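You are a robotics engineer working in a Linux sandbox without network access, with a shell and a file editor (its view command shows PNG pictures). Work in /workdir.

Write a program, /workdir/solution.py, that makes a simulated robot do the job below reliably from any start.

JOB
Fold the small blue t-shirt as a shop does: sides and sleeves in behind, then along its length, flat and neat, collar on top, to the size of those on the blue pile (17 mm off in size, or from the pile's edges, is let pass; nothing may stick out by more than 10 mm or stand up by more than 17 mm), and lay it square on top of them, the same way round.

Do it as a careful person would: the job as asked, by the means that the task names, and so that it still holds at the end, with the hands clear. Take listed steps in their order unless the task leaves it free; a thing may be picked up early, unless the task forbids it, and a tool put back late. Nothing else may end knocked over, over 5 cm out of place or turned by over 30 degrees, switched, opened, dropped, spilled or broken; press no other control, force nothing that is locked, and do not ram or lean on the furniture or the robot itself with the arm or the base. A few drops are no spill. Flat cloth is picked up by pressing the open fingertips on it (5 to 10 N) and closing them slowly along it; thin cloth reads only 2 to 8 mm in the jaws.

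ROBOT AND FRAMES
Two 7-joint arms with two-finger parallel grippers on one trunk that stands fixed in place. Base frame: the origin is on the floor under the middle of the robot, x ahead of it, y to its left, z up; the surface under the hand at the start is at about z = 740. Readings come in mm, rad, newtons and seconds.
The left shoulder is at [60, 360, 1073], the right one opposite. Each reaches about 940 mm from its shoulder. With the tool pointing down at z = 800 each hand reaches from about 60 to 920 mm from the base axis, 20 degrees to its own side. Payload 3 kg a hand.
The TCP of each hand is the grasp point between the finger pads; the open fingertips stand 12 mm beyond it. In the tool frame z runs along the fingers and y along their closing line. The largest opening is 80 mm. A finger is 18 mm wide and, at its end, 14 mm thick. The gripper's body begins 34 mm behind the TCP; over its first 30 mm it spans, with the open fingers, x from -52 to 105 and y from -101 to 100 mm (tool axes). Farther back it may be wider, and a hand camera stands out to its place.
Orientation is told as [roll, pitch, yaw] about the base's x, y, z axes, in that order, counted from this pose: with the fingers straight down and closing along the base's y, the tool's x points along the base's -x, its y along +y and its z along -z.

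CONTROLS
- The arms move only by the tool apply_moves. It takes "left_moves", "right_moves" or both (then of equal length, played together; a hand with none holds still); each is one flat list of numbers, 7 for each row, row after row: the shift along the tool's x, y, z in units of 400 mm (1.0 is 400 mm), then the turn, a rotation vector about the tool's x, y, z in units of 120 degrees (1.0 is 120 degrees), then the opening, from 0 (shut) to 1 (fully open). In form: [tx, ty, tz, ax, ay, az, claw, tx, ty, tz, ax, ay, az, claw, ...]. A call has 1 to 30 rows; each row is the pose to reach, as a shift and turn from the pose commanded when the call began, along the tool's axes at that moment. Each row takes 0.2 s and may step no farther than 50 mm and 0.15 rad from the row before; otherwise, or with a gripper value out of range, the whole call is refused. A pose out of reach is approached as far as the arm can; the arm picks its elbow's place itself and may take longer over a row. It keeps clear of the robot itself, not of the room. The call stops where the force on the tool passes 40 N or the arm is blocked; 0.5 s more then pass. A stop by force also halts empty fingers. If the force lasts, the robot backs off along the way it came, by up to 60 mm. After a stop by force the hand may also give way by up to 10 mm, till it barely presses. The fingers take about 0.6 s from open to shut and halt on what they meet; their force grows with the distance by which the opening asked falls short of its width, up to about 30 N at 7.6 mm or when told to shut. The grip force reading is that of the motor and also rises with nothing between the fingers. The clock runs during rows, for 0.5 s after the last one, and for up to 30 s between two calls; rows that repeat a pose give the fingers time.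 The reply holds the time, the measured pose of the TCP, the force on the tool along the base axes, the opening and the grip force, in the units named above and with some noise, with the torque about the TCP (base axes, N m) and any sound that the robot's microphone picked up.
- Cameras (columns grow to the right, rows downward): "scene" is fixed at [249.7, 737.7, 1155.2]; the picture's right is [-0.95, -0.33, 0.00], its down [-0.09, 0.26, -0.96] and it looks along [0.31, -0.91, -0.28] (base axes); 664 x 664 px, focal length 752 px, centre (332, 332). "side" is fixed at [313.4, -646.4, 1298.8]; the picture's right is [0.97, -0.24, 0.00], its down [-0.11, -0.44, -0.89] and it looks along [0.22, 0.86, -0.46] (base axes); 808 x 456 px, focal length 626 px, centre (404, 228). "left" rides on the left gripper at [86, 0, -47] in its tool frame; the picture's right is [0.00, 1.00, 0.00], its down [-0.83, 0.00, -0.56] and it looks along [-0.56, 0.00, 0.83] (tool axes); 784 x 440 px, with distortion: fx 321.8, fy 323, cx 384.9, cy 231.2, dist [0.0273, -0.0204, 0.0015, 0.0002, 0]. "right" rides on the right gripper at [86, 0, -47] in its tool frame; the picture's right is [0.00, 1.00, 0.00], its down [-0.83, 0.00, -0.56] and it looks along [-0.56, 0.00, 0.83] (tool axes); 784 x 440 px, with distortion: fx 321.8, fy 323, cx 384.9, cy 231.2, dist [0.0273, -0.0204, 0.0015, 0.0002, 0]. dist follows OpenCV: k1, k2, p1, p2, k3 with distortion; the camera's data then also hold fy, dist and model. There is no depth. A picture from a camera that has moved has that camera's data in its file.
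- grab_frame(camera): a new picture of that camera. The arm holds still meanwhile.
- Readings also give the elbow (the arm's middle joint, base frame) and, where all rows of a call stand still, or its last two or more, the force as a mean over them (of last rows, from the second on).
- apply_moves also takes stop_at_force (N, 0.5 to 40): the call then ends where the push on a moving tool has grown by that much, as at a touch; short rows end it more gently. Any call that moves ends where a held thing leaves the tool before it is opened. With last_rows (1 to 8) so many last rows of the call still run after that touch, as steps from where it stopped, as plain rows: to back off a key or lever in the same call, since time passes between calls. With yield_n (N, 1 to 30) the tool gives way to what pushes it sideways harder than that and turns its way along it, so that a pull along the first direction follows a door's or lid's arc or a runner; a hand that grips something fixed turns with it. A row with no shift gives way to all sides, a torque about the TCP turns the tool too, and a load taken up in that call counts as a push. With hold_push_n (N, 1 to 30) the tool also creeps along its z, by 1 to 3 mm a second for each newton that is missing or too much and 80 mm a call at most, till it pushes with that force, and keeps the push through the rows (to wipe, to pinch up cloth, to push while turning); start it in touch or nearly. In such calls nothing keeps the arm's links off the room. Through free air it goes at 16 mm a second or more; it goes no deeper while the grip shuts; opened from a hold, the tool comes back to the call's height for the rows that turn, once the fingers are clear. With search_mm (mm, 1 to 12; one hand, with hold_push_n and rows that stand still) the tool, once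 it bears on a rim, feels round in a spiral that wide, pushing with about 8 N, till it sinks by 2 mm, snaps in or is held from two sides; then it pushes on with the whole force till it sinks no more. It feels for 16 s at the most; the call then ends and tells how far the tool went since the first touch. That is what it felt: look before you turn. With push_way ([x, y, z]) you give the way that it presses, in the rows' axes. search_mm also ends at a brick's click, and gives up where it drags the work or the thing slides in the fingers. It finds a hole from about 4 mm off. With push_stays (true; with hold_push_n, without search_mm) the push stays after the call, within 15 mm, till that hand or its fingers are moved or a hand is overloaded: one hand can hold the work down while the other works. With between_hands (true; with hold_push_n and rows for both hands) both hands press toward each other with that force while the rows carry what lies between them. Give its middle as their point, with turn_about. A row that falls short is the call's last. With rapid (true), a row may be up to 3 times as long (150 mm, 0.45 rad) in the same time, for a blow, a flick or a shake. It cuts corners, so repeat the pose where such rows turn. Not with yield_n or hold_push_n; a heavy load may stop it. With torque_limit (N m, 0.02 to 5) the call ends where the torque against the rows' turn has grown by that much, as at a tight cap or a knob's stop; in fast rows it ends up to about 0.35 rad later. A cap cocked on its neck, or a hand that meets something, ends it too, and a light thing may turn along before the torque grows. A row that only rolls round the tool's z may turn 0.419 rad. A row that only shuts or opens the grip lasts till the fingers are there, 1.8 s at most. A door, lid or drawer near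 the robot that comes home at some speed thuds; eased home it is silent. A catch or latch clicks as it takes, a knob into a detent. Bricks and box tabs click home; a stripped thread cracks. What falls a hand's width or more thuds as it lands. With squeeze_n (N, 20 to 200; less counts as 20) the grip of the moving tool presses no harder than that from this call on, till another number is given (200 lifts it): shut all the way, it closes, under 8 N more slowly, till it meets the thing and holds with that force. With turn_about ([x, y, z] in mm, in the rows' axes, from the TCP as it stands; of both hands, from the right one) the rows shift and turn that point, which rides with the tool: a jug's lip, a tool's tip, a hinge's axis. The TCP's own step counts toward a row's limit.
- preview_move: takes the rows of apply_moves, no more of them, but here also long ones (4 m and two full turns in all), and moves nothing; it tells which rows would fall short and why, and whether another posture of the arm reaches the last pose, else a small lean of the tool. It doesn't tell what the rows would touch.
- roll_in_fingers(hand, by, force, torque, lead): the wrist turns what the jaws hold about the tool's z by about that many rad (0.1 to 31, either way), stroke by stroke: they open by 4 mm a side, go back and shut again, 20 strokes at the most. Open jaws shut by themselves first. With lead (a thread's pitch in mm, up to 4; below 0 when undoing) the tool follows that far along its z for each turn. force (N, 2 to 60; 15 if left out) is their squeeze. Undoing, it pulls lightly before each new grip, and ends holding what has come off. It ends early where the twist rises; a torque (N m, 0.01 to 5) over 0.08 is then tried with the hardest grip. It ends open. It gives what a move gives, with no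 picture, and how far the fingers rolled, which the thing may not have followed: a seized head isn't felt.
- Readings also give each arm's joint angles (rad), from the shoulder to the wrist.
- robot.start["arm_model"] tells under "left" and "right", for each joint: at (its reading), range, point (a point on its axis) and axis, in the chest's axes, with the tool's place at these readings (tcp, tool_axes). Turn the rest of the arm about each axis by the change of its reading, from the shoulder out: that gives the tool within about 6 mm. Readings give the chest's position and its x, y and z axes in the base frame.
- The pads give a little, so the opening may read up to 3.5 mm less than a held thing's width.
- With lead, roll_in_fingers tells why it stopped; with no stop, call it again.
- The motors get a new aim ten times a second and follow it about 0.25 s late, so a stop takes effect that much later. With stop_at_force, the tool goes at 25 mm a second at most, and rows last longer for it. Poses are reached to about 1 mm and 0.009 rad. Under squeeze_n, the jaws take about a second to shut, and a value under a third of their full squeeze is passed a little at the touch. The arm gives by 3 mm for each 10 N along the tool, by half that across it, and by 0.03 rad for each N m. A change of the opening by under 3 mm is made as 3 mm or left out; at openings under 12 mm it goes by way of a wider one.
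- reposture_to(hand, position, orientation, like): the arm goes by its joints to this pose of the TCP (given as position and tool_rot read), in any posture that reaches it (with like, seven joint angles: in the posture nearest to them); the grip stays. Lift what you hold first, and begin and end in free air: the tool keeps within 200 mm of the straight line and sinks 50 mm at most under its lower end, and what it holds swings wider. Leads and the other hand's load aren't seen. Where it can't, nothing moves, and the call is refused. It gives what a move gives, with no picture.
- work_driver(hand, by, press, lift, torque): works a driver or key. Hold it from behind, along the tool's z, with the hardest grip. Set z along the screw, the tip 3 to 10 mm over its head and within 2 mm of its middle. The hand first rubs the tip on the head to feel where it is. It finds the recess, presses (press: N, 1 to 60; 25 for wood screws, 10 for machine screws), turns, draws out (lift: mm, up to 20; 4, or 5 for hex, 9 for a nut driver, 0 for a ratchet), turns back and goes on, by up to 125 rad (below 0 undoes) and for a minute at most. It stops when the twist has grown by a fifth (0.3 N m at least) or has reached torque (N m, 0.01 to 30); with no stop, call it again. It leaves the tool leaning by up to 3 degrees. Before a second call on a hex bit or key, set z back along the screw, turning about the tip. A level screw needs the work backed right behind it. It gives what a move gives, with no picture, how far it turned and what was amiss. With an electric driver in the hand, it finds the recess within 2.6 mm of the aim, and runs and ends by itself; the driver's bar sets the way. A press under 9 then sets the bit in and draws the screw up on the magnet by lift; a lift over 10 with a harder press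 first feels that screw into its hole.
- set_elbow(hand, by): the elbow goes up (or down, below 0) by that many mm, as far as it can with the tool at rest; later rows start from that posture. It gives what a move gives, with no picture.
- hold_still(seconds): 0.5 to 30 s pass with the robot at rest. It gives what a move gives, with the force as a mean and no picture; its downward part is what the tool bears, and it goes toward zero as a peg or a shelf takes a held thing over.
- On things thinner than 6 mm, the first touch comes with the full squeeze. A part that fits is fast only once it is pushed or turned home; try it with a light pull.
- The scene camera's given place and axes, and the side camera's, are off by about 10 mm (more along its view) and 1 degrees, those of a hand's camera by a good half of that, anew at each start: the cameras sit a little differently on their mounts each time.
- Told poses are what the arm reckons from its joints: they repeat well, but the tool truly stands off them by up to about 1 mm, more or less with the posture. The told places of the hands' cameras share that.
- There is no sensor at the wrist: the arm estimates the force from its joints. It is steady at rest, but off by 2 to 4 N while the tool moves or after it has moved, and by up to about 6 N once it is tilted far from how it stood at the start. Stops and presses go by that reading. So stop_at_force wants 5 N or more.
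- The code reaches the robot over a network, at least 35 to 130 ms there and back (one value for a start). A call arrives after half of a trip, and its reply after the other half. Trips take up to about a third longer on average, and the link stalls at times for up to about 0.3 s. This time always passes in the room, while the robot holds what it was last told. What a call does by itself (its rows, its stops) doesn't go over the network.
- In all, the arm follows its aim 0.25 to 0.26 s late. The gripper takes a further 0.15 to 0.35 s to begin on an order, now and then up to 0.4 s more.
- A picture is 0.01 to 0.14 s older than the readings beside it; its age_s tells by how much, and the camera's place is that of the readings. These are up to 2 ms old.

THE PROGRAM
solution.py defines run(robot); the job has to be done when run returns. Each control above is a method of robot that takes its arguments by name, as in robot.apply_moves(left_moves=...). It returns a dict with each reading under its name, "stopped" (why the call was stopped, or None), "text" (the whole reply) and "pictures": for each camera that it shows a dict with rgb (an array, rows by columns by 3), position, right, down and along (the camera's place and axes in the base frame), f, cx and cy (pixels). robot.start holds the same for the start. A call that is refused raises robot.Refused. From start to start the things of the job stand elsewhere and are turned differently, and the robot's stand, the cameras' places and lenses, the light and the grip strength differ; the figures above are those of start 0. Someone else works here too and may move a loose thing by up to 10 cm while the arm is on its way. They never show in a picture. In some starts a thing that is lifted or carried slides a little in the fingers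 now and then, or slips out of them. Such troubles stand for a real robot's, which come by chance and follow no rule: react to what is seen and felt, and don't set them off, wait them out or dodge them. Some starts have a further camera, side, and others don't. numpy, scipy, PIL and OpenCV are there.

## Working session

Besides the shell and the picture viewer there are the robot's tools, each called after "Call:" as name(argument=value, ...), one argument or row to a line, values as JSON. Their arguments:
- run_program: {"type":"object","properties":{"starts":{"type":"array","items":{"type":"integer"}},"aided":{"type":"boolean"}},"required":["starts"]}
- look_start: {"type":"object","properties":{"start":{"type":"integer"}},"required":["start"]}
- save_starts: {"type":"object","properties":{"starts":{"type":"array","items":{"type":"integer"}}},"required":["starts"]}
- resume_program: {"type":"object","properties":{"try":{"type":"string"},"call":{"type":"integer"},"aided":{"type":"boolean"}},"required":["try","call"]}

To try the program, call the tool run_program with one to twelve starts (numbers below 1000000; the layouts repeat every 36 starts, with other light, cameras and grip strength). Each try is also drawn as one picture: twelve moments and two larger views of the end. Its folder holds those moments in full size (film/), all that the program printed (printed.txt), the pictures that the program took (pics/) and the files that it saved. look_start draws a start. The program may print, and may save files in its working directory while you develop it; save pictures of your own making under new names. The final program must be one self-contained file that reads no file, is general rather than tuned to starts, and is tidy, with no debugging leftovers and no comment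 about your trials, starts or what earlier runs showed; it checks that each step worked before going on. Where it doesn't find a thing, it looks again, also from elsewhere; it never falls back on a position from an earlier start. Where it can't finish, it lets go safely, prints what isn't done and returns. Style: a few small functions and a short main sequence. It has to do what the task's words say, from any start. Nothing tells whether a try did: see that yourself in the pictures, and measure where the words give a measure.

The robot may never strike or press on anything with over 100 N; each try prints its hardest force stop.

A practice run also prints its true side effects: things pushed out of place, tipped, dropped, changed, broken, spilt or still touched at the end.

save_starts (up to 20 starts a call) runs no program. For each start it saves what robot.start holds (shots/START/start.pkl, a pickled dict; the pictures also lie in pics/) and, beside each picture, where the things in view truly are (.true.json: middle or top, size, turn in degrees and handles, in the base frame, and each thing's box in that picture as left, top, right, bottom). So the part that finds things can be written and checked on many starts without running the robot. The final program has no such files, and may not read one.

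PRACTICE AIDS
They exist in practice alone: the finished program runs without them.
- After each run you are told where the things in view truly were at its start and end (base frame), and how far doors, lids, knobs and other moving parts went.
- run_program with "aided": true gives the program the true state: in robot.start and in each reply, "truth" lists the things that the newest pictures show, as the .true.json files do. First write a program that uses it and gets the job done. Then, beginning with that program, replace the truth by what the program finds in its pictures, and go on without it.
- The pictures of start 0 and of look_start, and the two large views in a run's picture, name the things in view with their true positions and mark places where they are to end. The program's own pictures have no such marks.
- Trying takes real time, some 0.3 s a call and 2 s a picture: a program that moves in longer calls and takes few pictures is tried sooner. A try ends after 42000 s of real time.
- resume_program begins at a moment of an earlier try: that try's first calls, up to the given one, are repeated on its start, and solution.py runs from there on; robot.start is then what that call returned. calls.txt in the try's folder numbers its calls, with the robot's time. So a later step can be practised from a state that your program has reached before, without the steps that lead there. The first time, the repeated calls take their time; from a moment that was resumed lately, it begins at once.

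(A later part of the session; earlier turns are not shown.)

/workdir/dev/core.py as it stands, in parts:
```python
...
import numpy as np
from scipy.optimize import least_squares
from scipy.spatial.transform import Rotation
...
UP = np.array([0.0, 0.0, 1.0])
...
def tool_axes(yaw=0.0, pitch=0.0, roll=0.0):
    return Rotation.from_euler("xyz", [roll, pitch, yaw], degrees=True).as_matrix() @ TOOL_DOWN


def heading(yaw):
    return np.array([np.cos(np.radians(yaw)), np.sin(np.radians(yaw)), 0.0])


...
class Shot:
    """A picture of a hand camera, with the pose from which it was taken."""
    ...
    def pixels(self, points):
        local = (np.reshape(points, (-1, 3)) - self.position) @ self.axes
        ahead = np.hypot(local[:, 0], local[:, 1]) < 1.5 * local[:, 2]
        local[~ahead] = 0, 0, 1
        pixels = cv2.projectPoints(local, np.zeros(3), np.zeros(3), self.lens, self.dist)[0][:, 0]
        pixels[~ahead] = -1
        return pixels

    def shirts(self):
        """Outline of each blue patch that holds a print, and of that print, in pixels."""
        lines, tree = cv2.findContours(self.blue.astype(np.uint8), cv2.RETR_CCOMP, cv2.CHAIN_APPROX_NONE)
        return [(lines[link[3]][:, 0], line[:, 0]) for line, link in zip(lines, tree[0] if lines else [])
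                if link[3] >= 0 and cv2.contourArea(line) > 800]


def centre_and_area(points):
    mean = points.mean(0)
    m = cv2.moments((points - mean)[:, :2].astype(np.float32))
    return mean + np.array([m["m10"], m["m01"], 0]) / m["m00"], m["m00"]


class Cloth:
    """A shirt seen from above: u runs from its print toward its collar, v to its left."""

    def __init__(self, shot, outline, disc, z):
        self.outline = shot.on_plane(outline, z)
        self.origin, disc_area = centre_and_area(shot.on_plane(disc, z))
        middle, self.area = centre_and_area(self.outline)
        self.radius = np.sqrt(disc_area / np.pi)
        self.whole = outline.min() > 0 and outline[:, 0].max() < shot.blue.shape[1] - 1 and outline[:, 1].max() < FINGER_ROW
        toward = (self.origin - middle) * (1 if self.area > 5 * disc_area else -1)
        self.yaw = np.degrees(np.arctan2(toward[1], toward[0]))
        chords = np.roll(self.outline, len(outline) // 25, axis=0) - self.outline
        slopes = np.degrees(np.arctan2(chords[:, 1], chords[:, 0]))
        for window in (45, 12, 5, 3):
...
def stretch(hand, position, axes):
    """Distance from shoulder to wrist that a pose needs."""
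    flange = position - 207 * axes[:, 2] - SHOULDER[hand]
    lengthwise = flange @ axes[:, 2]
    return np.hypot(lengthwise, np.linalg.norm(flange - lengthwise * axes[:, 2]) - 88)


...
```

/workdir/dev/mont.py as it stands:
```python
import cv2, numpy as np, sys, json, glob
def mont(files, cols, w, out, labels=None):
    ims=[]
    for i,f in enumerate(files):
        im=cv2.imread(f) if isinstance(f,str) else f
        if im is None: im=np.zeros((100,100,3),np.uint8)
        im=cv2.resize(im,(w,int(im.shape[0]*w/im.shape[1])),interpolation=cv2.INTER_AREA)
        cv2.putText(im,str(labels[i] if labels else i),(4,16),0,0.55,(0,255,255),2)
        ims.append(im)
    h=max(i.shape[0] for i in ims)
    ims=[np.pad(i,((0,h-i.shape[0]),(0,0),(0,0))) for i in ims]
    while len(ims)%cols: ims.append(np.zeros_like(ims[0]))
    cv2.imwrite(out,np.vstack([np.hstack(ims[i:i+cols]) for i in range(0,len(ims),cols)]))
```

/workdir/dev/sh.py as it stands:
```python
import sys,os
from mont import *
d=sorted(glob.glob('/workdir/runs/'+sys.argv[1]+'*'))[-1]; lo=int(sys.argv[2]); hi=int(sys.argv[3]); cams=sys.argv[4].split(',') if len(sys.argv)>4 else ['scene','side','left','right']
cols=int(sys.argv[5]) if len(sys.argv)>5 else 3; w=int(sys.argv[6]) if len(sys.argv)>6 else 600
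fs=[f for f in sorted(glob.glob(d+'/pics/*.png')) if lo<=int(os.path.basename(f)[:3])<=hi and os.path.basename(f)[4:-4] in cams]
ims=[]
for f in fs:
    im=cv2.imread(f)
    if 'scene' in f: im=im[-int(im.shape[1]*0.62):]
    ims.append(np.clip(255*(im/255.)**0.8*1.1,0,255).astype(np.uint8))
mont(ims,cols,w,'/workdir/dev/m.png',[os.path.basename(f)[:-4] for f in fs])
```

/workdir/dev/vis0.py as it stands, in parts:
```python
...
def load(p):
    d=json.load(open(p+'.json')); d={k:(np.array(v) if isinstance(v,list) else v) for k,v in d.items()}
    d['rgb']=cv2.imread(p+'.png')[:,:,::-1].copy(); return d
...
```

```bash
cd /workdir; ls shots/0 shots/0/pics; cat shots/0/pics/000_scene.true.json | head -150; cat runs/005_start0/printed.txt | head -80; cat dev/e4.py dev/e5.py
```

```text
shots/0:
pics
start.pkl

shots/0/pics:
000_left.json
000_left.png
000_left.true.json
000_right.json
000_right.png
000_right.true.json
000_scene.json
000_scene.png
000_scene.true.json
000_side.json
000_side.png
000_side.true.json
{"time_s": 0.0, "things": [{"name": "small blue t-shirt", "centre": [561.0, 7.0, 742.0], "corners": [[288.0, 90.0, 742.0], [395.0, -225.0, 742.0], [751.0, -195.0, 743.0], [588.0, 283.0, 743.0]], "top_z": 748.0, "own_corners": [[288.0, 90.0, 742.0], [395.0, -225.0, 742.0], [751.0, -195.0, 743.0], [588.0, 283.0, 743.0]], "lies_open": 1.0, "neck": [753.0, 72.0, 742.0], "box": [97, 382, 532, 603]}, {"name": "price card", "centre": [682.0, -420.0, 769.0], "size": [91.0, 59.0, 1.0], "yaw": -90.0, "tilt": 65, "foot_top_z": [742.0, 796.0], "box": [311, 309, 343, 354]}, {"name": "card holder", "centre": [684.0, -420.0, 760.0], "size": [32.0, 40.0, 41.0], "yaw": -90.0, "tilt": 0, "foot_top_z": [740.0, 781.0]}, {"name": "folded blue t-shirt", "centre": [422.0, -412.0, 771.0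], "size": [189.0, 229.0, 21.0], "yaw": -66.0, "tilt": 0, "foot_top_z": [761.0, 782.0], "box": [405, 325, 560, 370]}, {"name": "folded blue t-shirt", "centre": [430.0, -406.0, 750.0], "size": [189.0, 229.0, 21.0], "yaw": -69.0, "tilt": 0, "foot_top_z": [738.0, 762.0], "box": [403, 345, 556, 383]}]}cloth o=[610.5  24.8 744.5] yaw=19.0 area=155859 r=62.2 whole=True u=[-284.5 161.5] v=[-257.1 257.2]
     at u [-264.5 -188.3 -112.1  -35.9   40.3  116.5] L [164.9 164.8 164.5 177.4 250.9 148.7] R [-163.5 -163.7 -163.7 -179.7 -251.  -148.4]
     low [-283.7 -283.3 -283.2 -283.3 -283.1 -282.9 -283.1] top [146.2 158.2 149.  146.8 149.4 157.5 147. ]
cloth o=[ 370.3 -446.1  744.5] yaw=23.8 area=42744 r=64.6 whole=True u=[-63.4 175.6] v=[-93.8 103.6]
     at u [-43.4  -8.6  26.2  61.   95.8 130.6] L [ 87.3 102.  101.3 101.7 101.2 101.2] R [-87.4 -90.6 -92.7 -92.9 -92.2 -91.5]
     low [-58.  -61.5 -62.5 -62.7 -62.7 -62.1 -58.6] top [149.8 162.8 168.  163.8 163.6 169.1 166.5]
fold {'left': array([687.9, 151.8, 744.5]), 'right': array([333. ,  29.9, 744.5])} 162.24957082444104
hover      t=7.1 rt=4 | l p=[687.1 151.9 789.2] r=[ 0.  0. 19.] f=[-0.8  1.1  1.2] w=56.0 | r p=[332.2  30.  789.9] r=[ 0.  0. 19.] f=[-1.   0.   1.6] w=55.1 
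near       t=8.1 rt=5 | l p=[688.1 151.9 763. ] r=[ 0.  0. 19.] f=[-1.8  0.8  0.9] w=56.0 | r p=[332.9  30.6 762.2] r=[ 0. -0. 19.] f=[ 0.8  1.4 -0.3] w=55.1 
pressed    t=10.2 rt=18 | l p=[688.6 151.7 754. ] r=[-0. -0. 19.] f=[-2.3  3.7  6.9] w=56.0 | r p=[332.7  30.5 754.6] r=[ 0. -0. 19.] f=[-0.4  0.   7.5] w=55.1 
pinched    t=14.2 rt=48 | l p=[689.1 151.2 754. ] r=[-0. -0. 19.] f=[-1.1  1.5  7.5] w=4.3 | r p=[333.1  30.9 754.7] r=[ 0.  0. 19.] f=[0.5 0.2 7.1] w=4.1 
lifted     t=16.5 rt=64 | l p=[733.8  20.8 898.2] r=[-0.  0. 19.] f=[-2.8  1.9 -3. ] w=4.1 | r p=[ 376.9 -100.9  902.5] r=[-0. -0. 19.] f=[-0.8  0.5 -1. ] w=3.8 
laid       t=19.2 rt=86 | l p=[679.8 179.  760.4] r=[-0. -0. 19.] f=[-1.   2.2  1.8] w=4.1 | r p=[324.3  59.6 760.9] r=[-0. -0. 19.] f=[-0.3  0.4  0.9] w=3.8 
released   t=22.3 rt=105 | l p=[668.5 211.7 819.8] r=[-0. -0. 19.] f=[-2.5  1.8 -0.1] w=30.2 | r p=[312.4  92.5 820.1] r=[-0. -0. 19.] f=[-0.7 -0.3  0.9] w=29.9 
cloth o=[594.5  75.7 744.5] yaw=18.2 area=115166 r=61.4 whole=False u=[-287.1 159.4] v=[-255.2 94.9]
     at u [-267.1 -190.8 -114.5  -38.2   38.1  114.4] L [79.2 89.8 88.9 86.3 89.7 93.6] R [-162.  -162.8 -163.2 -179.5 -246.4 -149. ]
     low [-282.9 -282.7 -282.5 -282.3 -285.  -282.9 -275.3] top [144.8 156.6 147.9 143.7 144.5 151.8 141.9]
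hemview    t=31.9 rt=111 | l p=[ 429.5  469.5 1050.8] r=[-0.  0.  0.] f=[-1.1  3.4 -0.3] w=80.0 | r p=[289.6 -25.9 838.8] r=[ -0. -25.  18.] f=[-1.8  0.1  0.6] w=80.0 
   TRUTH {'centre': [554.0, 30.0, 744.0], 'corners': [[299.0, 75.0, 746.0], [376.0, -170.0, 742.0], [733.0, -144.0, 742.0], [729.0, 180.0, 743.0]], 'top_z': 763.0, 'own_corners': [[314.0, 21.0, 742.0], [376.0, -170.0, 742.0], [733.0, -144.0, 742.0], [671.0, 44.0, 741.0]], 'lies_open': 0.78, 'neck': [733.0, 123.0, 742.0]}
fold {'right': array([731.2,  20.7, 744.5]), 'left': array([376.1, -96.1, 744.5])} 160.16970212105997
hover      t=37.3 rt=115 | l p=[376.4 -95.1 786.8] r=[ 0. -0. 18.] f=[0.  1.9 0.9] w=55.1 | r p=[731.   21.2 791. ] r=[ 0. -0. 18.] f=[-0.6  0.1 -0.2] w=55.1 
near       t=38.3 rt=116 | l p=[375.9 -95.7 763.2] r=[ 0. -0. 18.] f=[-0.6  3.1  2.1] w=55.1 | r p=[731.1  21.  762.2] r=[ 0. -0. 18.] f=[-1.6  0.4  0.4] w=55.1 
pressed    t=40.4 rt=130 | l p=[376.1 -96.8 754.3] r=[ 0. -0. 18.] f=[-1.3  2.1  5.5] w=55.1 | r p=[732.1  20.8 754.5] r=[ 0. -0. 18.] f=[-1.2  0.2  6.6] w=55.1 
pinched    t=45.2 rt=167 | l p=[376.8 -96.6 754.1] r=[ 0. -0. 18.] f=[-1.6  3.9  7.3] w=4.1 | r p=[732.2  21.8 754.5] r=[-0. -0. 18.] f=[-1.5  1.   6.6] w=3.8 
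lifted     t=49.2 rt=201 | l p=[333.4  34.6 897.5] r=[ 0. -0. 18.] f=[-1.4  1.  -1.3] w=4.1 | r p=[686.2 149.4 897. ] r=[ 0. -0. 19.] f=[-0.7  0.7 -0.1] w=3.8 
laid       t=52.0 rt=224 | l p=[376.2 -97.  759.5] r=[ 0. -0. 18.] f=[-1.2  2.9  1.8] w=4.1 | r p=[733.7  22.4 760.8] r=[ 0.  0. 19.] f=[-1.6  0.7  0.6] w=3.8 
released   t=55.1 rt=241 | l p=[ 387.6 -130.2  819.4] r=[ 0. -0. 18.] f=[ 0.9  1.3 -0.7] w=29.9 | r p=[744.7 -11.2 820.5] r=[ 0.  0. 19.] f=[-0.4 -0.1  0.1] w=29.9 
cloth o=[605.1  52.5 744.5] yaw=19.8 area=79644 r=60.7 whole=True u=[-291.7 155.7] v=[-93.2 111.2]
     at u [-271.7 -195.2 -118.8  -42.3   34.2  110.7] L [ 62.  104.6  98.1  94.4  95.4  94. ] R [-83.5 -82.6 -80.3 -87.1 -91.8 -92.6]
     low [-182.8 -290.4 -291.  -283.7 -282.8 -284.5 -285.1] top [140.8 150.5 142.2 140.6 143.7 151.5 139.5]
hemview    t=64.4 rt=246 | l p=[ 430.9  470.1 1049. ] r=[0. 0. 0.] f=[-2.4  3.3 -0.5] w=80.0 | r p=[301.7 -57.4 840.6] r=[ -0. -25.  20.] f=[-2.4 -0.4  0.3] w=79.8 
   TRUTH {'centre': [553.0, 38.0, 747.0], 'corners': [[307.0, 62.0, 750.0], [368.0, -125.0, 743.0], [758.0, 15.0, 760.0], [696.0, 182.0, 742.0]], 'top_z': 764.0, 'own_corners': [[322.0, 11.0, 742.0], [350.0, -76.0, 742.0], [650.0, 110.0, 744.0], [675.0, 29.0, 741.0]], 'lies_open': 0.54, 'neck': [742.0, 97.0, 742.0]}

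def run(robot):
    a = Arms(robot); e = Eyes(a); e.error = CAL0
    z = 744.5
    shirt = overview(e, z)[0]
    fold_side(a, shirt, 1, 95, 30)
    c = inspect(e, "right", shirt.point(-70, -60), 0, 620)
    hemview(a, e, c)
    fold_side(a, c, -1, -95, 0)
    c = inspect(e, "right", c.point(-60, 0), c.yaw + 90, 380)
    hemview(a, e, c)
    snap(a, "scene", "side")

def run(robot):
    a = Arms(robot); e = Eyes(a); e.error = CAL0
    z = 748
    c = inspect(e, "right", np.array([550, 30, z]), 110, 380)
    fold_length(a, c, -68)
    c = inspect(e, "right", c.point(-110, 0) + 10 * UP, c.yaw, 350)
    sideview(a, e, c.point(50, 0), c.yaw + 90)
    snap(a, "scene", "side")
```

View /workdir/start0/pics/000_scene.png

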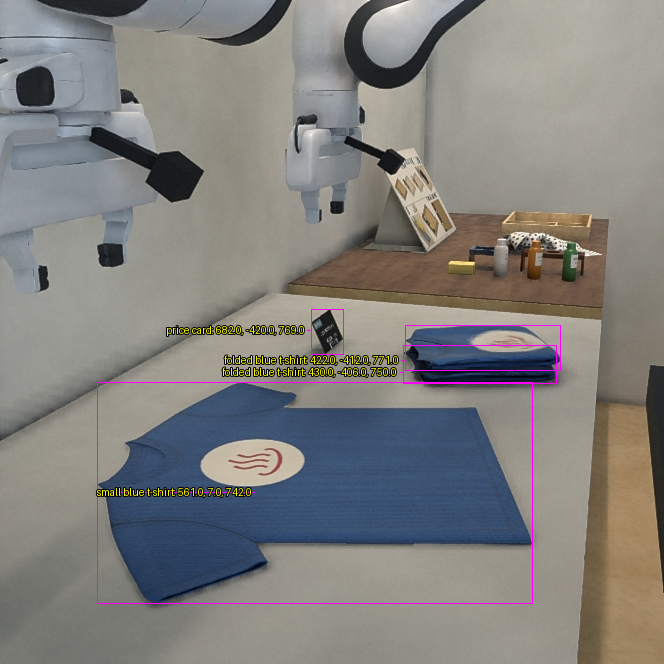

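View /workdir/start0/pics/000_side.png

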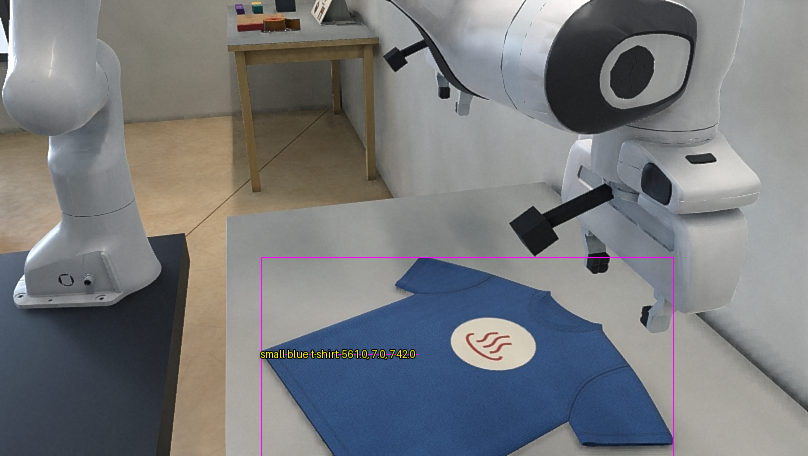

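```bash
cd /workdir/dev; ls ../runs/006_start0/pics | grep png | tr '\n' ' '; cat ../runs/006_start0/printed.txt; python3 sh.py 006 0 999 scene,side 3 620
```

```text
059_side.png 061_right.png 068_left.png 069_right.png 071_scene.png 072_side.png 073_left.png 074_right.png 076_scene.png 077_side.png 078_left.png 079_right.png 081_scene.png 082_side.png 083_left.png 084_right.png 088_scene.png 089_side.png 091_right.png 094_right.png 096_scene.png 097_side.png cloth o=[606.   51.1 748. ] yaw=18.7 area=77970 r=59.2 whole=True u=[-293.1 153.1] v=[-90.6 99.8]
     at u [-273.1 -196.9 -120.6  -44.4   31.8  108.1] L [69.7 97.3 98.3 95.7 96.3 97.8] R [-64.5 -84.6 -82.4 -84.8 -89.2 -88.7]
     low [-129.2 -287.8 -288.1 -281.4 -288.5 -284.9 -285.3] top [138.3 148.9 140.5 138.4 140.6 147.5 135.8]
hover      t=72.9 rt=244 | l p=[523.   84.3 795.9] r=[  0. -10. -71.] f=[-1.9  1.5  0.4] w=55.4 | r p=[561.4 -25.8 796.7] r=[ -0. -10. 109.] f=[-1.4  1.   0.8] w=55.7 
near       t=74.6 rt=252 | l p=[522.9  84.1 769. ] r=[ -0. -10. -71.] f=[-2.5  2.6  2. ] w=55.4 | r p=[560.3 -26.3 769.1] r=[  0. -10. 109.] f=[-0.4 -0.1 -0.6] w=55.7 
pressed    t=76.8 rt=268 | l p=[523.   82.6 759.8] r=[ -0. -10. -71.] f=[-2.1 -0.2  2.5] w=55.4 | r p=[559.8 -23.7 757.3] r=[  0. -10. 109.] f=[-1.7  1.7  7.1] w=55.7 
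pinched    t=85.3 rt=351 | l p=[524.   82.3 757.2] r=[ -0. -10. -71.] f=[-2.2  1.8  5.2] w=8.1 | r p=[561.  -24.7 757.6] r=[  0. -10. 108.] f=[-1.1 -1.5  7.9] w=8.4 
lifted     t=88.2 rt=378 | l p=[608.8 112.7 980.1] r=[ -0. -10. -71.] f=[-0.7  2.2 -0.4] w=7.8 | r p=[644.1   5.1 979.4] r=[  0. -10. 109.] f=[-0.8 -0.1  0.6] w=8.4 
laid       t=92.7 rt=422 | l p=[383.1  34.5 766.8] r=[ -0. -10. -71.] f=[-0.2  0.7  0.4] w=7.8 | r p=[420.  -73.  767.6] r=[  0. -10. 109.] f=[-0.8  0.4  1.3] w=8.4 
released   t=95.8 rt=447 | l p=[349.8  23.5 826.8] r=[ -0. -10. -71.] f=[-2.7  0.5  1.7] w=29.9 | r p=[387.2 -83.6 827.9] r=[  0. -10. 109.] f=[-0.1  0.   0.6] w=30.2 
cloth o=[445.9  -3.6 758. ] yaw=16.8 area=41556 r=58.9 whole=True u=[-73.0 150.6] v=[-100.9 115.3]
     at u [-53.  -21.3  10.4  42.2  73.9 105.6] L [ 93.8  98.1 101.5 107.7 112.3 114.4] R [ -89.9  -92.   -96.6 -100.1  -97.8  -95.6]
     low [-70.5 -70.4 -72.8 -71.7 -71.7 -71.3 -68.9] top [133.6 147.1 139.  135.  136.4 144.8 137.5]
   TRUTH {'centre': [472.0, 8.0, 754.0], 'corners': [[359.0, 61.0, 757.0], [412.0, -106.0, 770.0], [596.0, -58.0, 748.0], [535.0, 137.0, 759.0]], 'top_z': 777.0, 'own_corners': [[548.0, 112.0, 747.0], [562.0, -27.0, 744.0], [513.0, 46.0, 758.0], [508.0, 25.0, 752.0]], 'lies_open': 0.3, 'neck': [579.0, 40.0, 742.0]}
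```

View /workdir/dev/m.png

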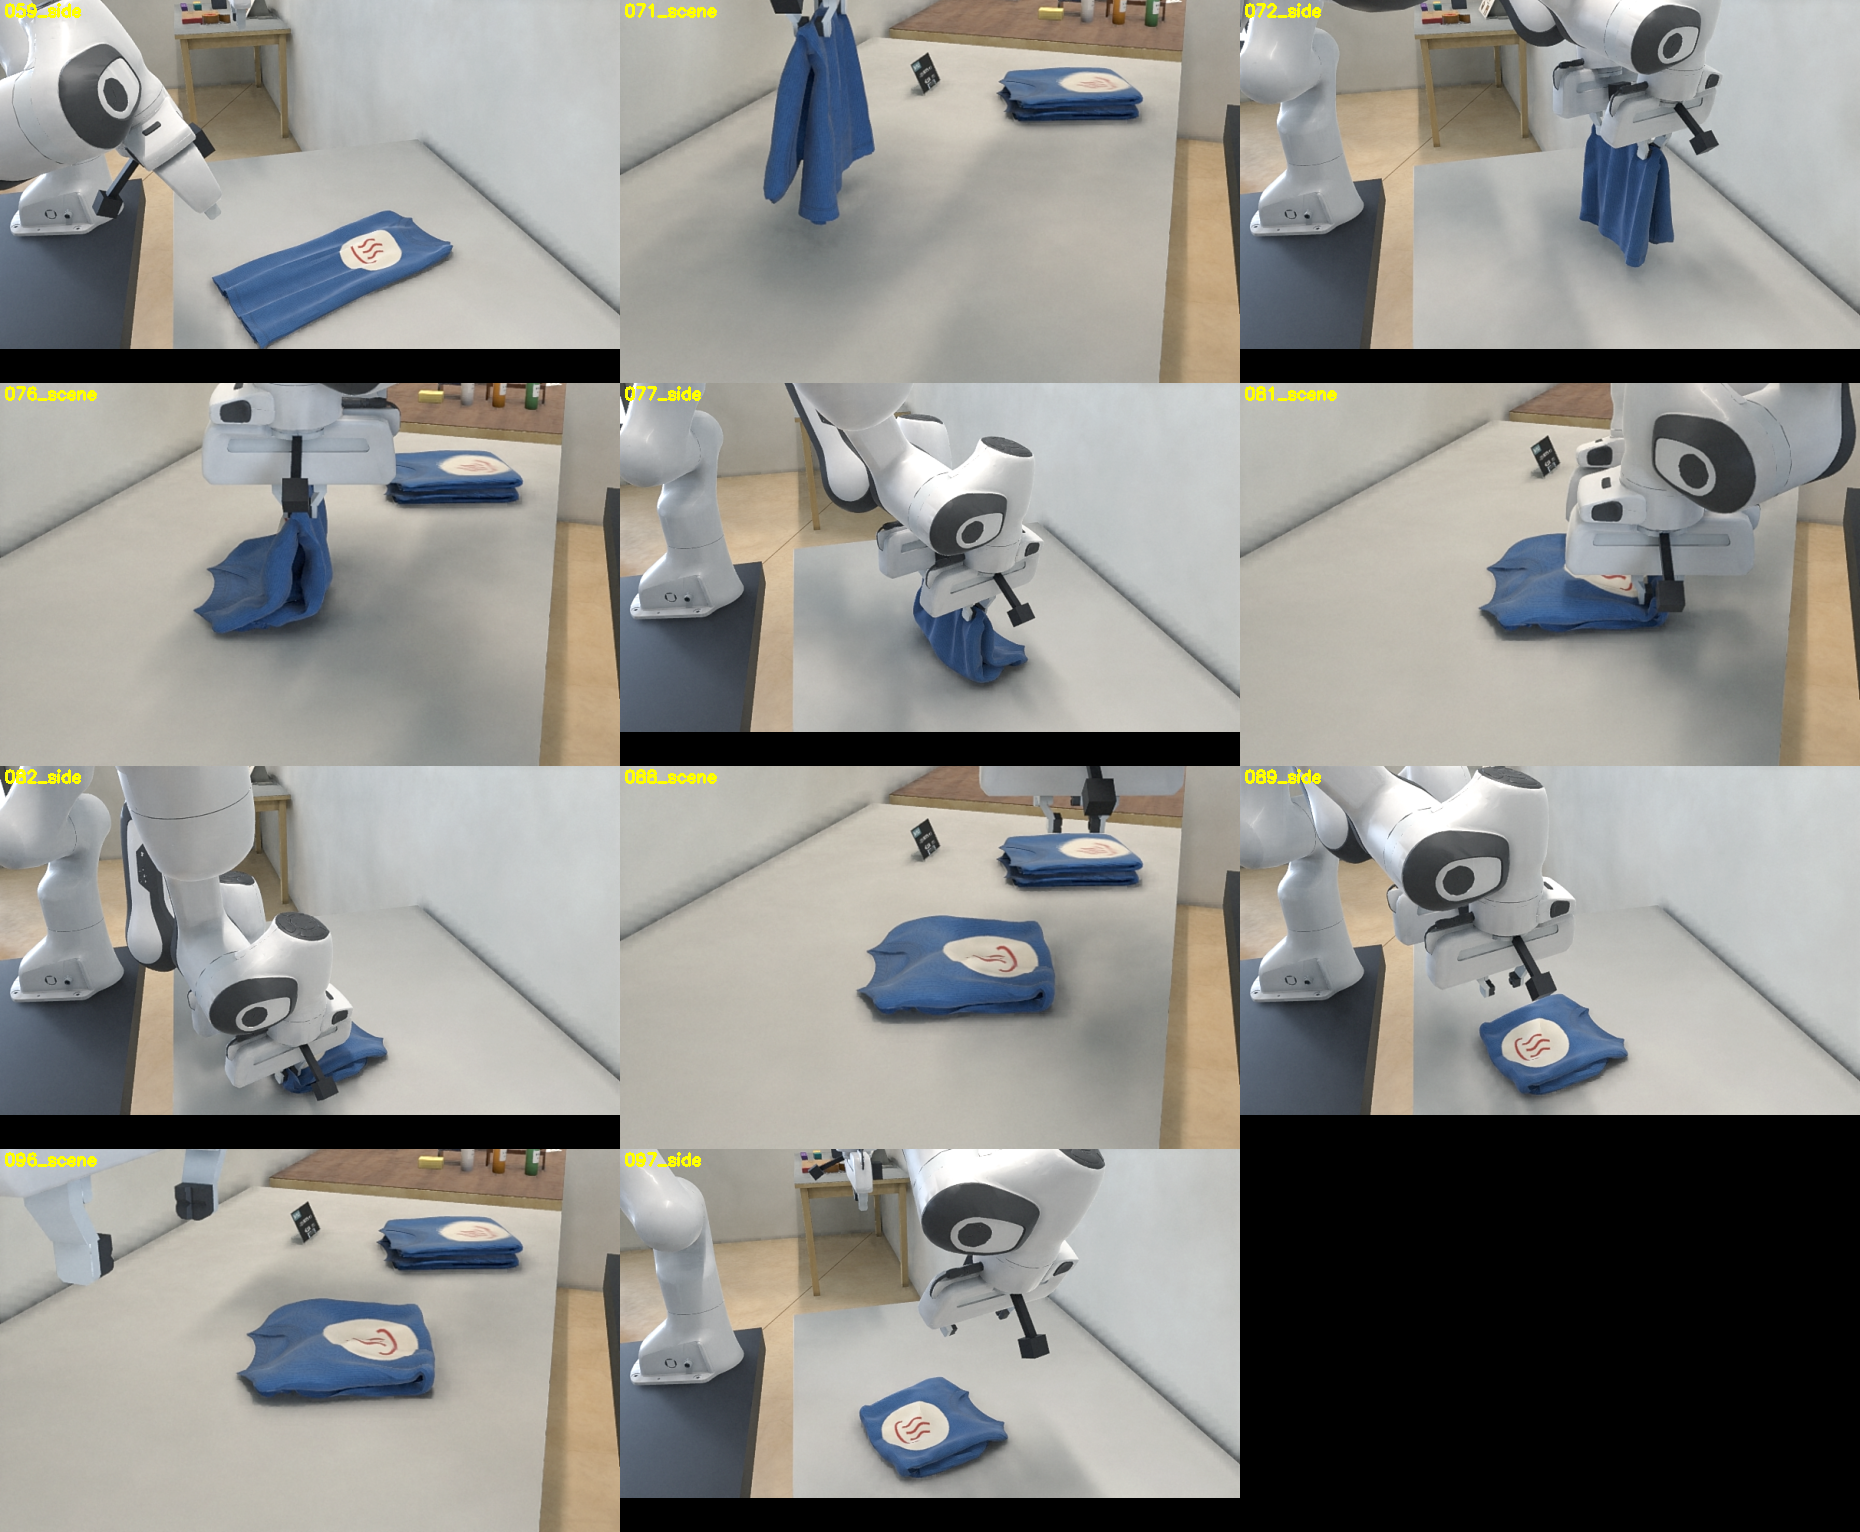

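```bash
cd /workdir/dev; cat > reach.py <<'EOF'
import json,glob
exec(open('core.py').read())
for s in range(20):
    th=[]
    for f in glob.glob(f'../shots/{s}/pics/*.true.json'): th+=json.load(open(f))['things']
    piles=[t for t in th if t['name'].startswith('folded')]
    p=max(piles,key=lambda t:t['centre'][2]); sh=[t for t in th if t['name'].startswith('small')][0]
    card=[t for t in th if t['name'].startswith('price')]
    yaw=p['yaw']+90; c=np.array(p['centre'],float); c[2]=780
    al,ac=heading(yaw),heading(yaw+90)
    hem=np.mean(sh['own_corners'][:2],0); ax=np.array(sh['neck'])-hem; syaw=np.degrees(np.arctan2(ax[1],ax[0]))
    def R(tilt,roll): return Rotation.from_rotvec(-roll*ac,degrees=True).as_matrix()@tool_axes(yaw-90,-tilt)
    hi=c+88*al+72*ac+235*UP; lo=c-100*al+72*ac+22*UP
    cu=(np.array(card[0]['centre'])-c) if card else np.zeros(3)
    print(s,c[:2],'yaw %.0f'%yaw,'shirt',sh['centre'][:2],'%.0f'%syaw,'card u,v %.0f %.0f'%(cu@al,cu@ac),'| hi',[int(stretch('left',hi,R(t,r))) for t,r in((20,0),(20,35),(20,70),(40,70))],'| lo',[int(stretch('left',lo,R(t,r))) for t,r in((20,0),(20,20),(20,40),(40,20))])
print(R(20,35)[:,2], al, ac)
EOF
python3 reach.py; python3 - <<'EOF'
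import pickle
s=pickle.load(open('/workdir/shots/0/start.pkl','rb'))
print(s['arm_model']['left'])
EOF
nproc; free -g
```

```text
0 [ 422. -412.] yaw 24 shirt [561.0, 7.0] 19 card u,v 234 -113 | hi [643, 631, 628, 580] | lo [640, 649, 665, 612]
1 [ 473. -349.] yaw -30 shirt [524.0, 143.0] -2 card u,v 166 130 | hi [765, 670, 647, 644] | lo [586, 542, 524, 538]
2 [ 478. -381.] yaw 20 shirt [537.0, -17.0] 1 card u,v 178 -106 | hi [658, 630, 618, 582] | lo [624, 624, 631, 592]
3 [ 412. -348.] yaw -20 shirt [521.0, 35.0] -1 card u,v 261 72 | hi [697, 614, 590, 594] | lo [543, 510, 497, 499]
4 [ 496. -422.] yaw 8 shirt [560.0, 6.0] 6 card u,v 184 -24 | hi [729, 682, 660, 643] | lo [652, 641, 637, 615]
5 [ 454. -376.] yaw 9 shirt [540.0, 3.0] 6 card u,v 218 -79 | hi [665, 620, 599, 580] | lo [595, 586, 585, 561]
{'at': [0.10175, 0.1124, 0.04119, 2.04204, -0.00559, 0.98733, 0.14539], 'range': [[-2.86234, 2.86234], [-1.72788, 1.72788], [-2.86234, 2.86234], [0.10472, 3.03687], [-2.86234, 2.86234], [-0.57596, 3.12414], [-3.64774, 2.07694]], 'point': [[60.0, 360.0, 0.0], [60.0, 360.0, 0.0], [95.3, 356.4, 314.0], [176.4, 344.7, 304.8], [538.5, 292.0, 162.0], [538.5, 292.0, 162.0], [625.6, 279.3, 55.0]], 'axis': [[0.0, 0.0, -1.0], [0.1016, 0.9948, 0.0], [-0.1116, 0.0114, -0.9937], [0.1422, 0.9898, -0.0046], [-0.8257, 0.1212, 0.551], [0.1452, 0.9894, 0.0001], [0.0, -0.0001, 1.0]], 'slides': [False, False, False, False, False, False, False], 'tcp': [625.6, 279.3, -45.0], 'tool_axes': [[-1.0, 0.0003, 0.0], [0.0003, 1.0, 0.0001], [0.0, 0.0001, -1.0]]}
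2
               total        used        free      shared  buff/cache   available
Mem:               3           0           3           0           0           3
Swap:              0           0           0Traceback (most recent call last):
  File "/workdir/dev/reach.py", line 7, in <module>
    p=max(piles,key=lambda t:t['centre'][2]); sh=[t for t in th if t['name'].startswith('small')][0]
ValueError: max() iterable argument is empty
```

```bash
cd /workdir/dev; sed -i "s/^    p=max(piles/    if not piles: print(s,'no pile in view'); continue\n    p=max(piles/" reach.py; python3 reach.py
```

```text
0 [ 422. -412.] yaw 24 shirt [561.0, 7.0] 19 card u,v 234 -113 | hi [643, 631, 628, 580] | lo [640, 649, 665, 612]
1 [ 473. -349.] yaw -30 shirt [524.0, 143.0] -2 card u,v 166 130 | hi [765, 670, 647, 644] | lo [586, 542, 524, 538]
2 [ 478. -381.] yaw 20 shirt [537.0, -17.0] 1 card u,v 178 -106 | hi [658, 630, 618, 582] | lo [624, 624, 631, 592]
3 [ 412. -348.] yaw -20 shirt [521.0, 35.0] -1 card u,v 261 72 | hi [697, 614, 590, 594] | lo [543, 510, 497, 499]
4 [ 496. -422.] yaw 8 shirt [560.0, 6.0] 6 card u,v 184 -24 | hi [729, 682, 660, 643] | lo [652, 641, 637, 615]
5 [ 454. -376.] yaw 9 shirt [540.0, 3.0] 6 card u,v 218 -79 | hi [665, 620, 599, 580] | lo [595, 586, 585, 561]
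6 no pile in view
7 [ 390. -429.] yaw -3 shirt [539.0, 54.0] 9 card u,v 291 24 | hi [702, 647, 622, 613] | lo [609, 593, 587, 572]
8 [ 472. -475.] yaw 15 shirt [525.0, 53.0] 0 card u,v 217 -1 | hi [740, 710, 697, 664] | lo [700, 697, 702, 665]
9 [ 494. -484.] yaw 10 shirt [593.0, -65.0] 9 card u,v 237 -28 | hi [772, 732, 713, 689] | lo [709, 701, 700, 672]
10 [ 407. -341.] yaw 3 shirt [538.0, 20.0] 17 card u,v 270 -93 | hi [625, 571, 548, 536] | lo [539, 527, 524, 506]
11 [ 427. -350.] yaw -2 shirt [546.0, 100.0] 13 card u,v 0 0 | hi [657, 595, 570, 567] | lo [551, 533, 526, 515]
12 [ 473. -371.] yaw -9 shirt [519.0, 111.0] 9 card u,v 198 83 | hi [722, 649, 623, 628] | lo [589, 562, 550, 547]
13 [ 385. -404.] yaw -1 shirt [550.0, 53.0] 18 card u,v 297 -11 | hi [673, 620, 596, 585] | lo [585, 572, 567, 550]
14 [ 497. -461.] yaw -17 shirt [577.0, -82.0] 3 card u,v 227 60 | hi [828, 750, 725, 730] | lo [680, 646, 630, 632]
15 [ 483. -387.] yaw -4 shirt [511.0, -26.0] 8 card u,v 201 -19 | hi [726, 660, 634, 635] | lo [608, 585, 575, 568]
16 [ 491. -398.] yaw 29 shirt [490.0, -21.0] 6 card u,v 156 -112 | hi [661, 650, 648, 599] | lo [660, 670, 685, 632]
17 [ 424. -377.] yaw 22 shirt [537.0, 48.0] 12 card u,v 223 -137 | hi [619, 600, 594, 550] | lo [604, 610, 623, 576]
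18 [ 458. -326.] yaw -15 shirt [556.0, 42.0] 10 card u,v 228 15 | hi [696, 614, 589, 595] | lo [545, 513, 500, 501]
19 [ 424. -451.] yaw -24 shirt [555.0, -31.0] 4 card u,v 223 133 | hi [797, 715, 690, 694] | lo [641, 605, 589, 593]
[ 0.35327567 -0.53167612 -0.76975113] [ 0.91354546 -0.40673664  0.        ] [0.40673664 0.91354546 0.        ]
```

```bash
cd /workdir/dev; cat e1.py | head -70; cut -c1-260 ../runs/002_start0/printed.txt | head -50; cat mont.py
```

```text
def run(robot):
    t0=time.time()
    a = Arms(robot)
    print(robot.start.get("truth"))
    a.move({"left": ([480, 130, 1080], ori(0, 34), 1.0), "right": ([400, -410, 1000], ori(0, 34), 1.0)})
    a.show(); print(time.time()-t0, a.last.keys(), a.last["pictures"].keys())
    print(a.last["text"])
    a.grab("left"); a.grab("right"); print(time.time()-t0)
    a.move({"right": ([430, -410, 880], ori(0, 0), 1.0)}); a.grab("right")
    # fold line points
    ax=np.array([np.cos(np.radians(18.7)), np.sin(np.radians(18.7))]); lat=np.array([-ax[1],ax[0]])
    hem=np.array([341.5,-67.5])
    pl=hem+ax*410+lat*95; pr=hem+ax*25+lat*95
    a.move({"left": ([*pl, 800], ori(18.7), 0.6), "right": ([*pr, 800], ori(18.7), 0.6)}); a.show(); print(time.time()-t0)
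    a.move({"left": ([*pl, 765], None, None), "right": ([*pr, 765], None, None)}); a.show()
    a.grab("left"); a.grab("right")
    a.move({"left": ([*pl, 765], None, None), "right": ([*pr, 765], None, None)}, hold=6, hold_push_n=7); a.show(); print(time.time()-t0)
    print(a.last["text"])
    a.move({h: (a.pos(h), None, 0.0) for h in HANDS}, claw_step=0.06, hold=3, hold_push_n=7); a.show(); print(time.time()-t0)
    a.grab("left"); a.grab("right"); a.grab("scene")
    a.move({h: (a.pos(h)+[0,0,80], None, 0.0) for h in HANDS}, step=20); a.show(); print(time.time()-t0)
    a.grab("left"); a.grab("right"); a.grab("scene")
    a.move({h: (a.pos(h)+[*(-lat*50),100], None, 0.0) for h in HANDS}, step=20); a.show(); print(time.time()-t0)
    a.grab("left"); a.grab("right"); a.grab("scene"); a.grab("side")
    a.move({h: (a.pos(h)+[*(lat*170),-175], None, 0.0) for h in HANDS}, step=20); a.show(); print(time.time()-t0)
    a.grab("left"); a.grab("right"); a.grab("scene"); a.grab("side")
    a.move({h: (a.pos(h), None, 0.4) for h in HANDS}, hold=3); a.show()
    a.move({h: (a.pos(h)+[*(lat*30),60], None, 0.4) for h in HANDS}, step=20); a.show(); print(time.time()-t0)
    a.move({"left": ([480, 200, 1080], ori(0, 34), 1.0), "right": ([400, -210, 1000], ori(0, 34), 1.0)})
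    a.grab("left"); a.grab("right"); a.grab("scene"); a.grab("side")
    print(time.time()-t0)
[{'name': 'small blue t-shirt', 'centre': [561.0, 7.0, 742.0], 'corners': [[288.0, 90.0, 742.0], [395.0, -225.0, 742.0], [751.0, -195.0, 743.0], [588.0, 283.0, 743.0]], 'top_z': 748.0, 'own_corners': [[288.0, 90.0, 742.0], [395.0, -225.0, 742.0], [751.0, -195.
 t=2.0 l p=[ 479.7  130.7 1080.2] r=[ 0. 34.  0.] f=[0.6 4.4 0.3] w=80.0 r p=[ 399.6 -410.1 1000. ] r=[ 0. 34.  0.] f=[ 0.4  0.3 -1. ] w=80.0 None
0.9309883117675781 dict_keys(['stopped', 'text', 't', 'left_position', 'left_tool_rot', 'left_wrist_force', 'left_wrist_torque', 'left_gripper_width', 'left_gripper_force', 'left_joint angles', 'left_elbow', 'right_position', 'right_tool_rot', 'right_wrist_for
t: 2.0
left_position: [479.7, 130.7, 1080.2]
left_tool_rot: [0.002, 0.59, 0.003]
left_wrist_force: [0.6, 4.4, 0.3]
left_wrist_torque: [-0.4, 0.12, 0.19]
left_gripper_width: 80.0
left_gripper_force: 0.0
left_joint angles: [0.234, 0.127, 0.176, 1.857, 0.206, 1.703, 0.387]
left_elbow: [174.1, 318.0, 1376.1]
right_position: [399.6, -410.1, 1000.0]
right_tool_rot: [0.002, 0.594, 0.002]
right_wrist_force: [0.4, 0.3, -1.0]
right_wrist_torque: [-0.16, 0.44, -0.01]
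right_gripper_width: 80.0
right_gripper_force: 0.0
right_joint angles: [-0.045, -0.15, -0.066, 2.398, -0.068, 1.484, -0.08]
right_elbow: [94.0, -366.9, 1398.1]
left joints allow a turn about the tool's z of: [4.014, -1.571]
right joints allow a turn about the tool's z of: [2.094, -3.491]
chest position: [0.4, 0.2, 1073.1]
chest axes: [[1.0, -0.0002, -0.0003], [0.0002, 1.0, -0.0003], [0.0003, 0.0003, 1.0]]
1.9881086349487305
 t=6.9 l p=[698.9 153.4 800. ] r=[ 0.  0. 18.] f=[-0.5  2.   0.2] w=47.8 r p=[335.6  31.  800.3] r=[ 0.  0. 19.] f=[-0.3  0.   0.5] w=48.1 None
4.518822193145752
 t=7.8 l p=[699.8 153.2 764.3] r=[ 0.  0. 18.] f=[0.6 1.7 1.6] w=47.8 r p=[335.3  30.6 764.7] r=[-0.  0. 19.] f=[-0.1 -0.3 -0.1] w=48.1 None
 t=9.8 l p=[698.8 154.1 754.9] r=[ 0.  0. 18.] f=[-1.   3.   2.2] w=47.8 r p=[334.5  30.7 754.5] r=[ 0. -0. 19.] f=[-0.7 -1.4  9. ] w=48.1 None
14.462274312973022
t: 9.8
left_position: [698.8, 154.1, 754.9]
left_tool_rot: [0.0, 0.002, 0.321]
left_wrist_force: [-1.0, 3.0, 2.2]
left_mean force: [-0.59, 2.93, 1.59]
left_wrist_torque: [-0.25, -0.02, -0.06]
left_gripper_width: 47.8
left_gripper_force: 0.1
left_joint angles: [0.298, 0.838, 0.014, 1.672, -0.016, 0.634, 0.642]
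left_elbow: [337.2, 274.2, 1223.0]
right_position: [334.5, 30.7, 754.5]
right_tool_rot: [0.0, -0.002, 0.323]
right_wrist_force: [-0.7, -1.4, 9.0]
right_mean force: [-0.38, -0.61, 4.33]
right_wrist_torque: [-0.08, 0.14, 0.07]
right_gripper_width: 48.1
right_gripper_force: 0.0
right_joint angles: [0.696, 0.496, 0.199, 2.41, -0.377, 0.26, 0.913]
right_elbow: [219.1, -206.0, 1313.0]
left joints allow a turn about the tool's z of: [4.887, -1.92]
import cv2, numpy as np, sys, json, glob
def mont(files, cols, w, out, labels=None):
    ims=[]
    for i,f in enumerate(files):
        im=cv2.imread(f) if isinstance(f,str) else f
        if im is None: im=np.zeros((100,100,3),np.uint8)
        im=cv2.resize(im,(w,int(im.shape[0]*w/im.shape[1])),interpolation=cv2.INTER_AREA)
        cv2.putText(im,str(labels[i] if labels else i),(4,16),0,0.55,(0,255,255),2)
        ims.append(im)
    h=max(i.shape[0] for i in ims)
    ims=[np.pad(i,((0,h-i.shape[0]),(0,0),(0,0))) for i in ims]
    while len(ims)%cols: ims.append(np.zeros_like(ims[0]))
    cv2.imwrite(out,np.vstack([np.hstack(ims[i:i+cols]) for i in range(0,len(ims),cols)]))
```

```bash
cd /workdir/dev; python3 - <<'EOF'
s=open('core.py').read()
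old=s[s.index('    def shirts(self):'):s.index('def centre_and_area')]
new='''    def shirts(self):
        """Outline of each blue patch that holds a print, and of that print, in pixels."""
        solid = np.zeros(self.blue.shape, np.uint8)
        cv2.drawContours(solid, contours(self.blue), -1, 1, cv2.FILLED)
        cores, count = ndimage.label(ndimage.distance_transform_edt(solid) > 9)
        nearest = cores[tuple(ndimage.distance_transform_edt(cores == 0, return_distances=False, return_indices=True))]
        found = []
        for index in range(1, count + 1):
            line = max(contours(self.blue & (nearest == index)), key=cv2.contourArea)
            patch, hull = np.zeros_like(solid), np.zeros_like(solid)
            cv2.fillPoly(patch, [line], 1)
            cv2.fillPoly(hull, [cv2.convexHull(line)], 1)
            pale = ndimage.binary_opening(hull & ~self.blue, iterations=3)
            depth = ndimage.distance_transform_edt(pale)
            if depth.max() > 15:
                parts = ndimage.label(pale)[0]
                disc = parts == parts.flat[depth.argmax()]
                found.append((contours(patch | disc)[0][:, 0], contours(ndimage.binary_dilation(disc))[0][:, 0]))
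        return found


def contours(mask):
    return cv2.findContours(mask.astype(np.uint8), cv2.RETR_EXTERNAL, cv2.CHAIN_APPROX_NONE)[0]


'''
s=s.replace(old,new).replace("from scipy.optimize","from scipy import ndimage\nfrom scipy.optimize")
open('core.py','w').write(s)
EOF
cat vis0.py | head -30; cat ../runs/006_start0/pics/091_right.json
cat > t1.py <<'EOF'
import json,glob,time
exec(open('core.py').read())
def load(f):
    p=json.load(open(f[:-4]+'.json')); p['rgb']=cv2.imread(f)[...,::-1]; return p
if __name__=='__main__':
  for f in ['../runs/006_start0/pics/091_right.png','../runs/006_start0/pics/061_right.png']+sorted(glob.glob('../runs/003_start6/pics/*right.png'))[:4]:
    t=time.time(); sh=Shot(load(f)); r=sh.shirts()
    print(f,time.time()-t,[(c.origin.round(0).tolist(),round(c.yaw,1),round(c.area),round(c.radius,1),c.whole) for c in (Cloth(sh,o,d,745) for o,d in r)])
EOF
python3 t1.py
```

```text
import cv2, numpy as np, json
def load(p):
    d=json.load(open(p+'.json')); d={k:(np.array(v) if isinstance(v,list) else v) for k,v in d.items()}
    d['rgb']=cv2.imread(p+'.png')[:,:,::-1].copy(); return d
def project(pic,P):
    A=np.array([pic['right'],pic['down'],pic['along']]); q=(P-pic['position'])@A.T
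    x,y=q[...,0]/q[...,2],q[...,1]/q[...,2]
    k1,k2,p1,p2,k3=pic.get('dist',[0]*5); r=np.minimum(x*x+y*y,3)
    g=1+k1*r+k2*r*r+k3*r**3
    u=x*g+2*p1*x*y+p2*(r+2*x*x); v=y*g+p1*(r+2*y*y)+2*p2*x*y
    return np.stack([u*pic['f']+pic['cx'],v*pic.get('fy',pic['f'])+pic['cy']],-1)
def ortho(pic,c,ang,z,ur,vr,res=0.5,grid=50):
    u=np.arange(ur[1],ur[0],-res); v=np.arange(vr[1],vr[0],-res)
    U,V=np.meshgrid(u,v,indexing='ij'); a=np.radians(ang)
    P=np.stack([c[0]+U*np.cos(a)-V*np.sin(a),c[1]+U*np.sin(a)+V*np.cos(a),np.full_like(U,z)],-1)
    m=project(pic,P).astype(np.float32)
    im=cv2.remap(pic['rgb'][:,:,::-1],m[...,0],m[...,1],cv2.INTER_CUBIC)
    im=np.clip(im*1.5,0,255).astype(np.uint8)
    if grid:
      for g in range(-1000,1000,grid):
        r=int((ur[1]-g)/res); cc=int((vr[1]-g)/res)
        if 0<=r<im.shape[0]: im[r,::3]=(0,255,255); cv2.putText(im,str(g),(0,r),0,0.4,(0,0,255))
        if 0<=cc<im.shape[1]: im[::3,cc]=(0,255,255); cv2.putText(im,str(g),(cc,10),0,0.4,(0,0,255))
    return im
{"position": [496.6, 16.4, 1108.9], "right": [-0.3219, 0.9468, -0.0018], "down": [0.9257, 0.3151, 0.2092], "along": [0.1986, 0.0657, -0.9779], "f": 321.8, "cx": 384.9, "cy": 231.2, "fy": 323.0, "dist": [0.0273, -0.0204, 0.0015, 0.0002, 0], "model": "radial", "age_s": 0.044}../runs/006_start0/pics/091_right.png 0.0724937915802002 [([434.0, -11.0, 745.0], np.float64(17.1), 48433, np.float64(63.6), np.True_)]
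../runs/006_start0/pics/061_right.png 0.045354604721069336 [([614.0, 45.0, 745.0], np.float64(19.6), 85063, np.float64(61.9), np.True_)]
../runs/003_start6/pics/000_right.png 0.04609394073486328 [([586.0, -27.0, 745.0], np.float64(180.2), 56772, np.float64(43.7), np.False_)]
../runs/003_start6/pics/028_right.png 0.06980085372924805 [([330.0, -427.0, 745.0], np.float64(3.7), 37145, np.float64(60.7), np.True_), ([559.0, -20.0, 745.0], np.float64(2.8), 152255, np.float64(63.0), np.True_)]
../runs/003_start6/pics/031_right.png 0.05993461608886719 [([371.0, -445.0, 745.0], np.float64(-182.4), 21967, np.float64(25.1), np.False_), ([561.0, -22.0, 745.0], np.float64(-0.1), 123414, np.float64(61.4), np.False_)]
../runs/003_start6/pics/033_right.png 0.04668021202087402 [([561.0, -25.0, 745.0], np.float64(-180.1), 89045, np.float64(59.6), np.False_)]
```

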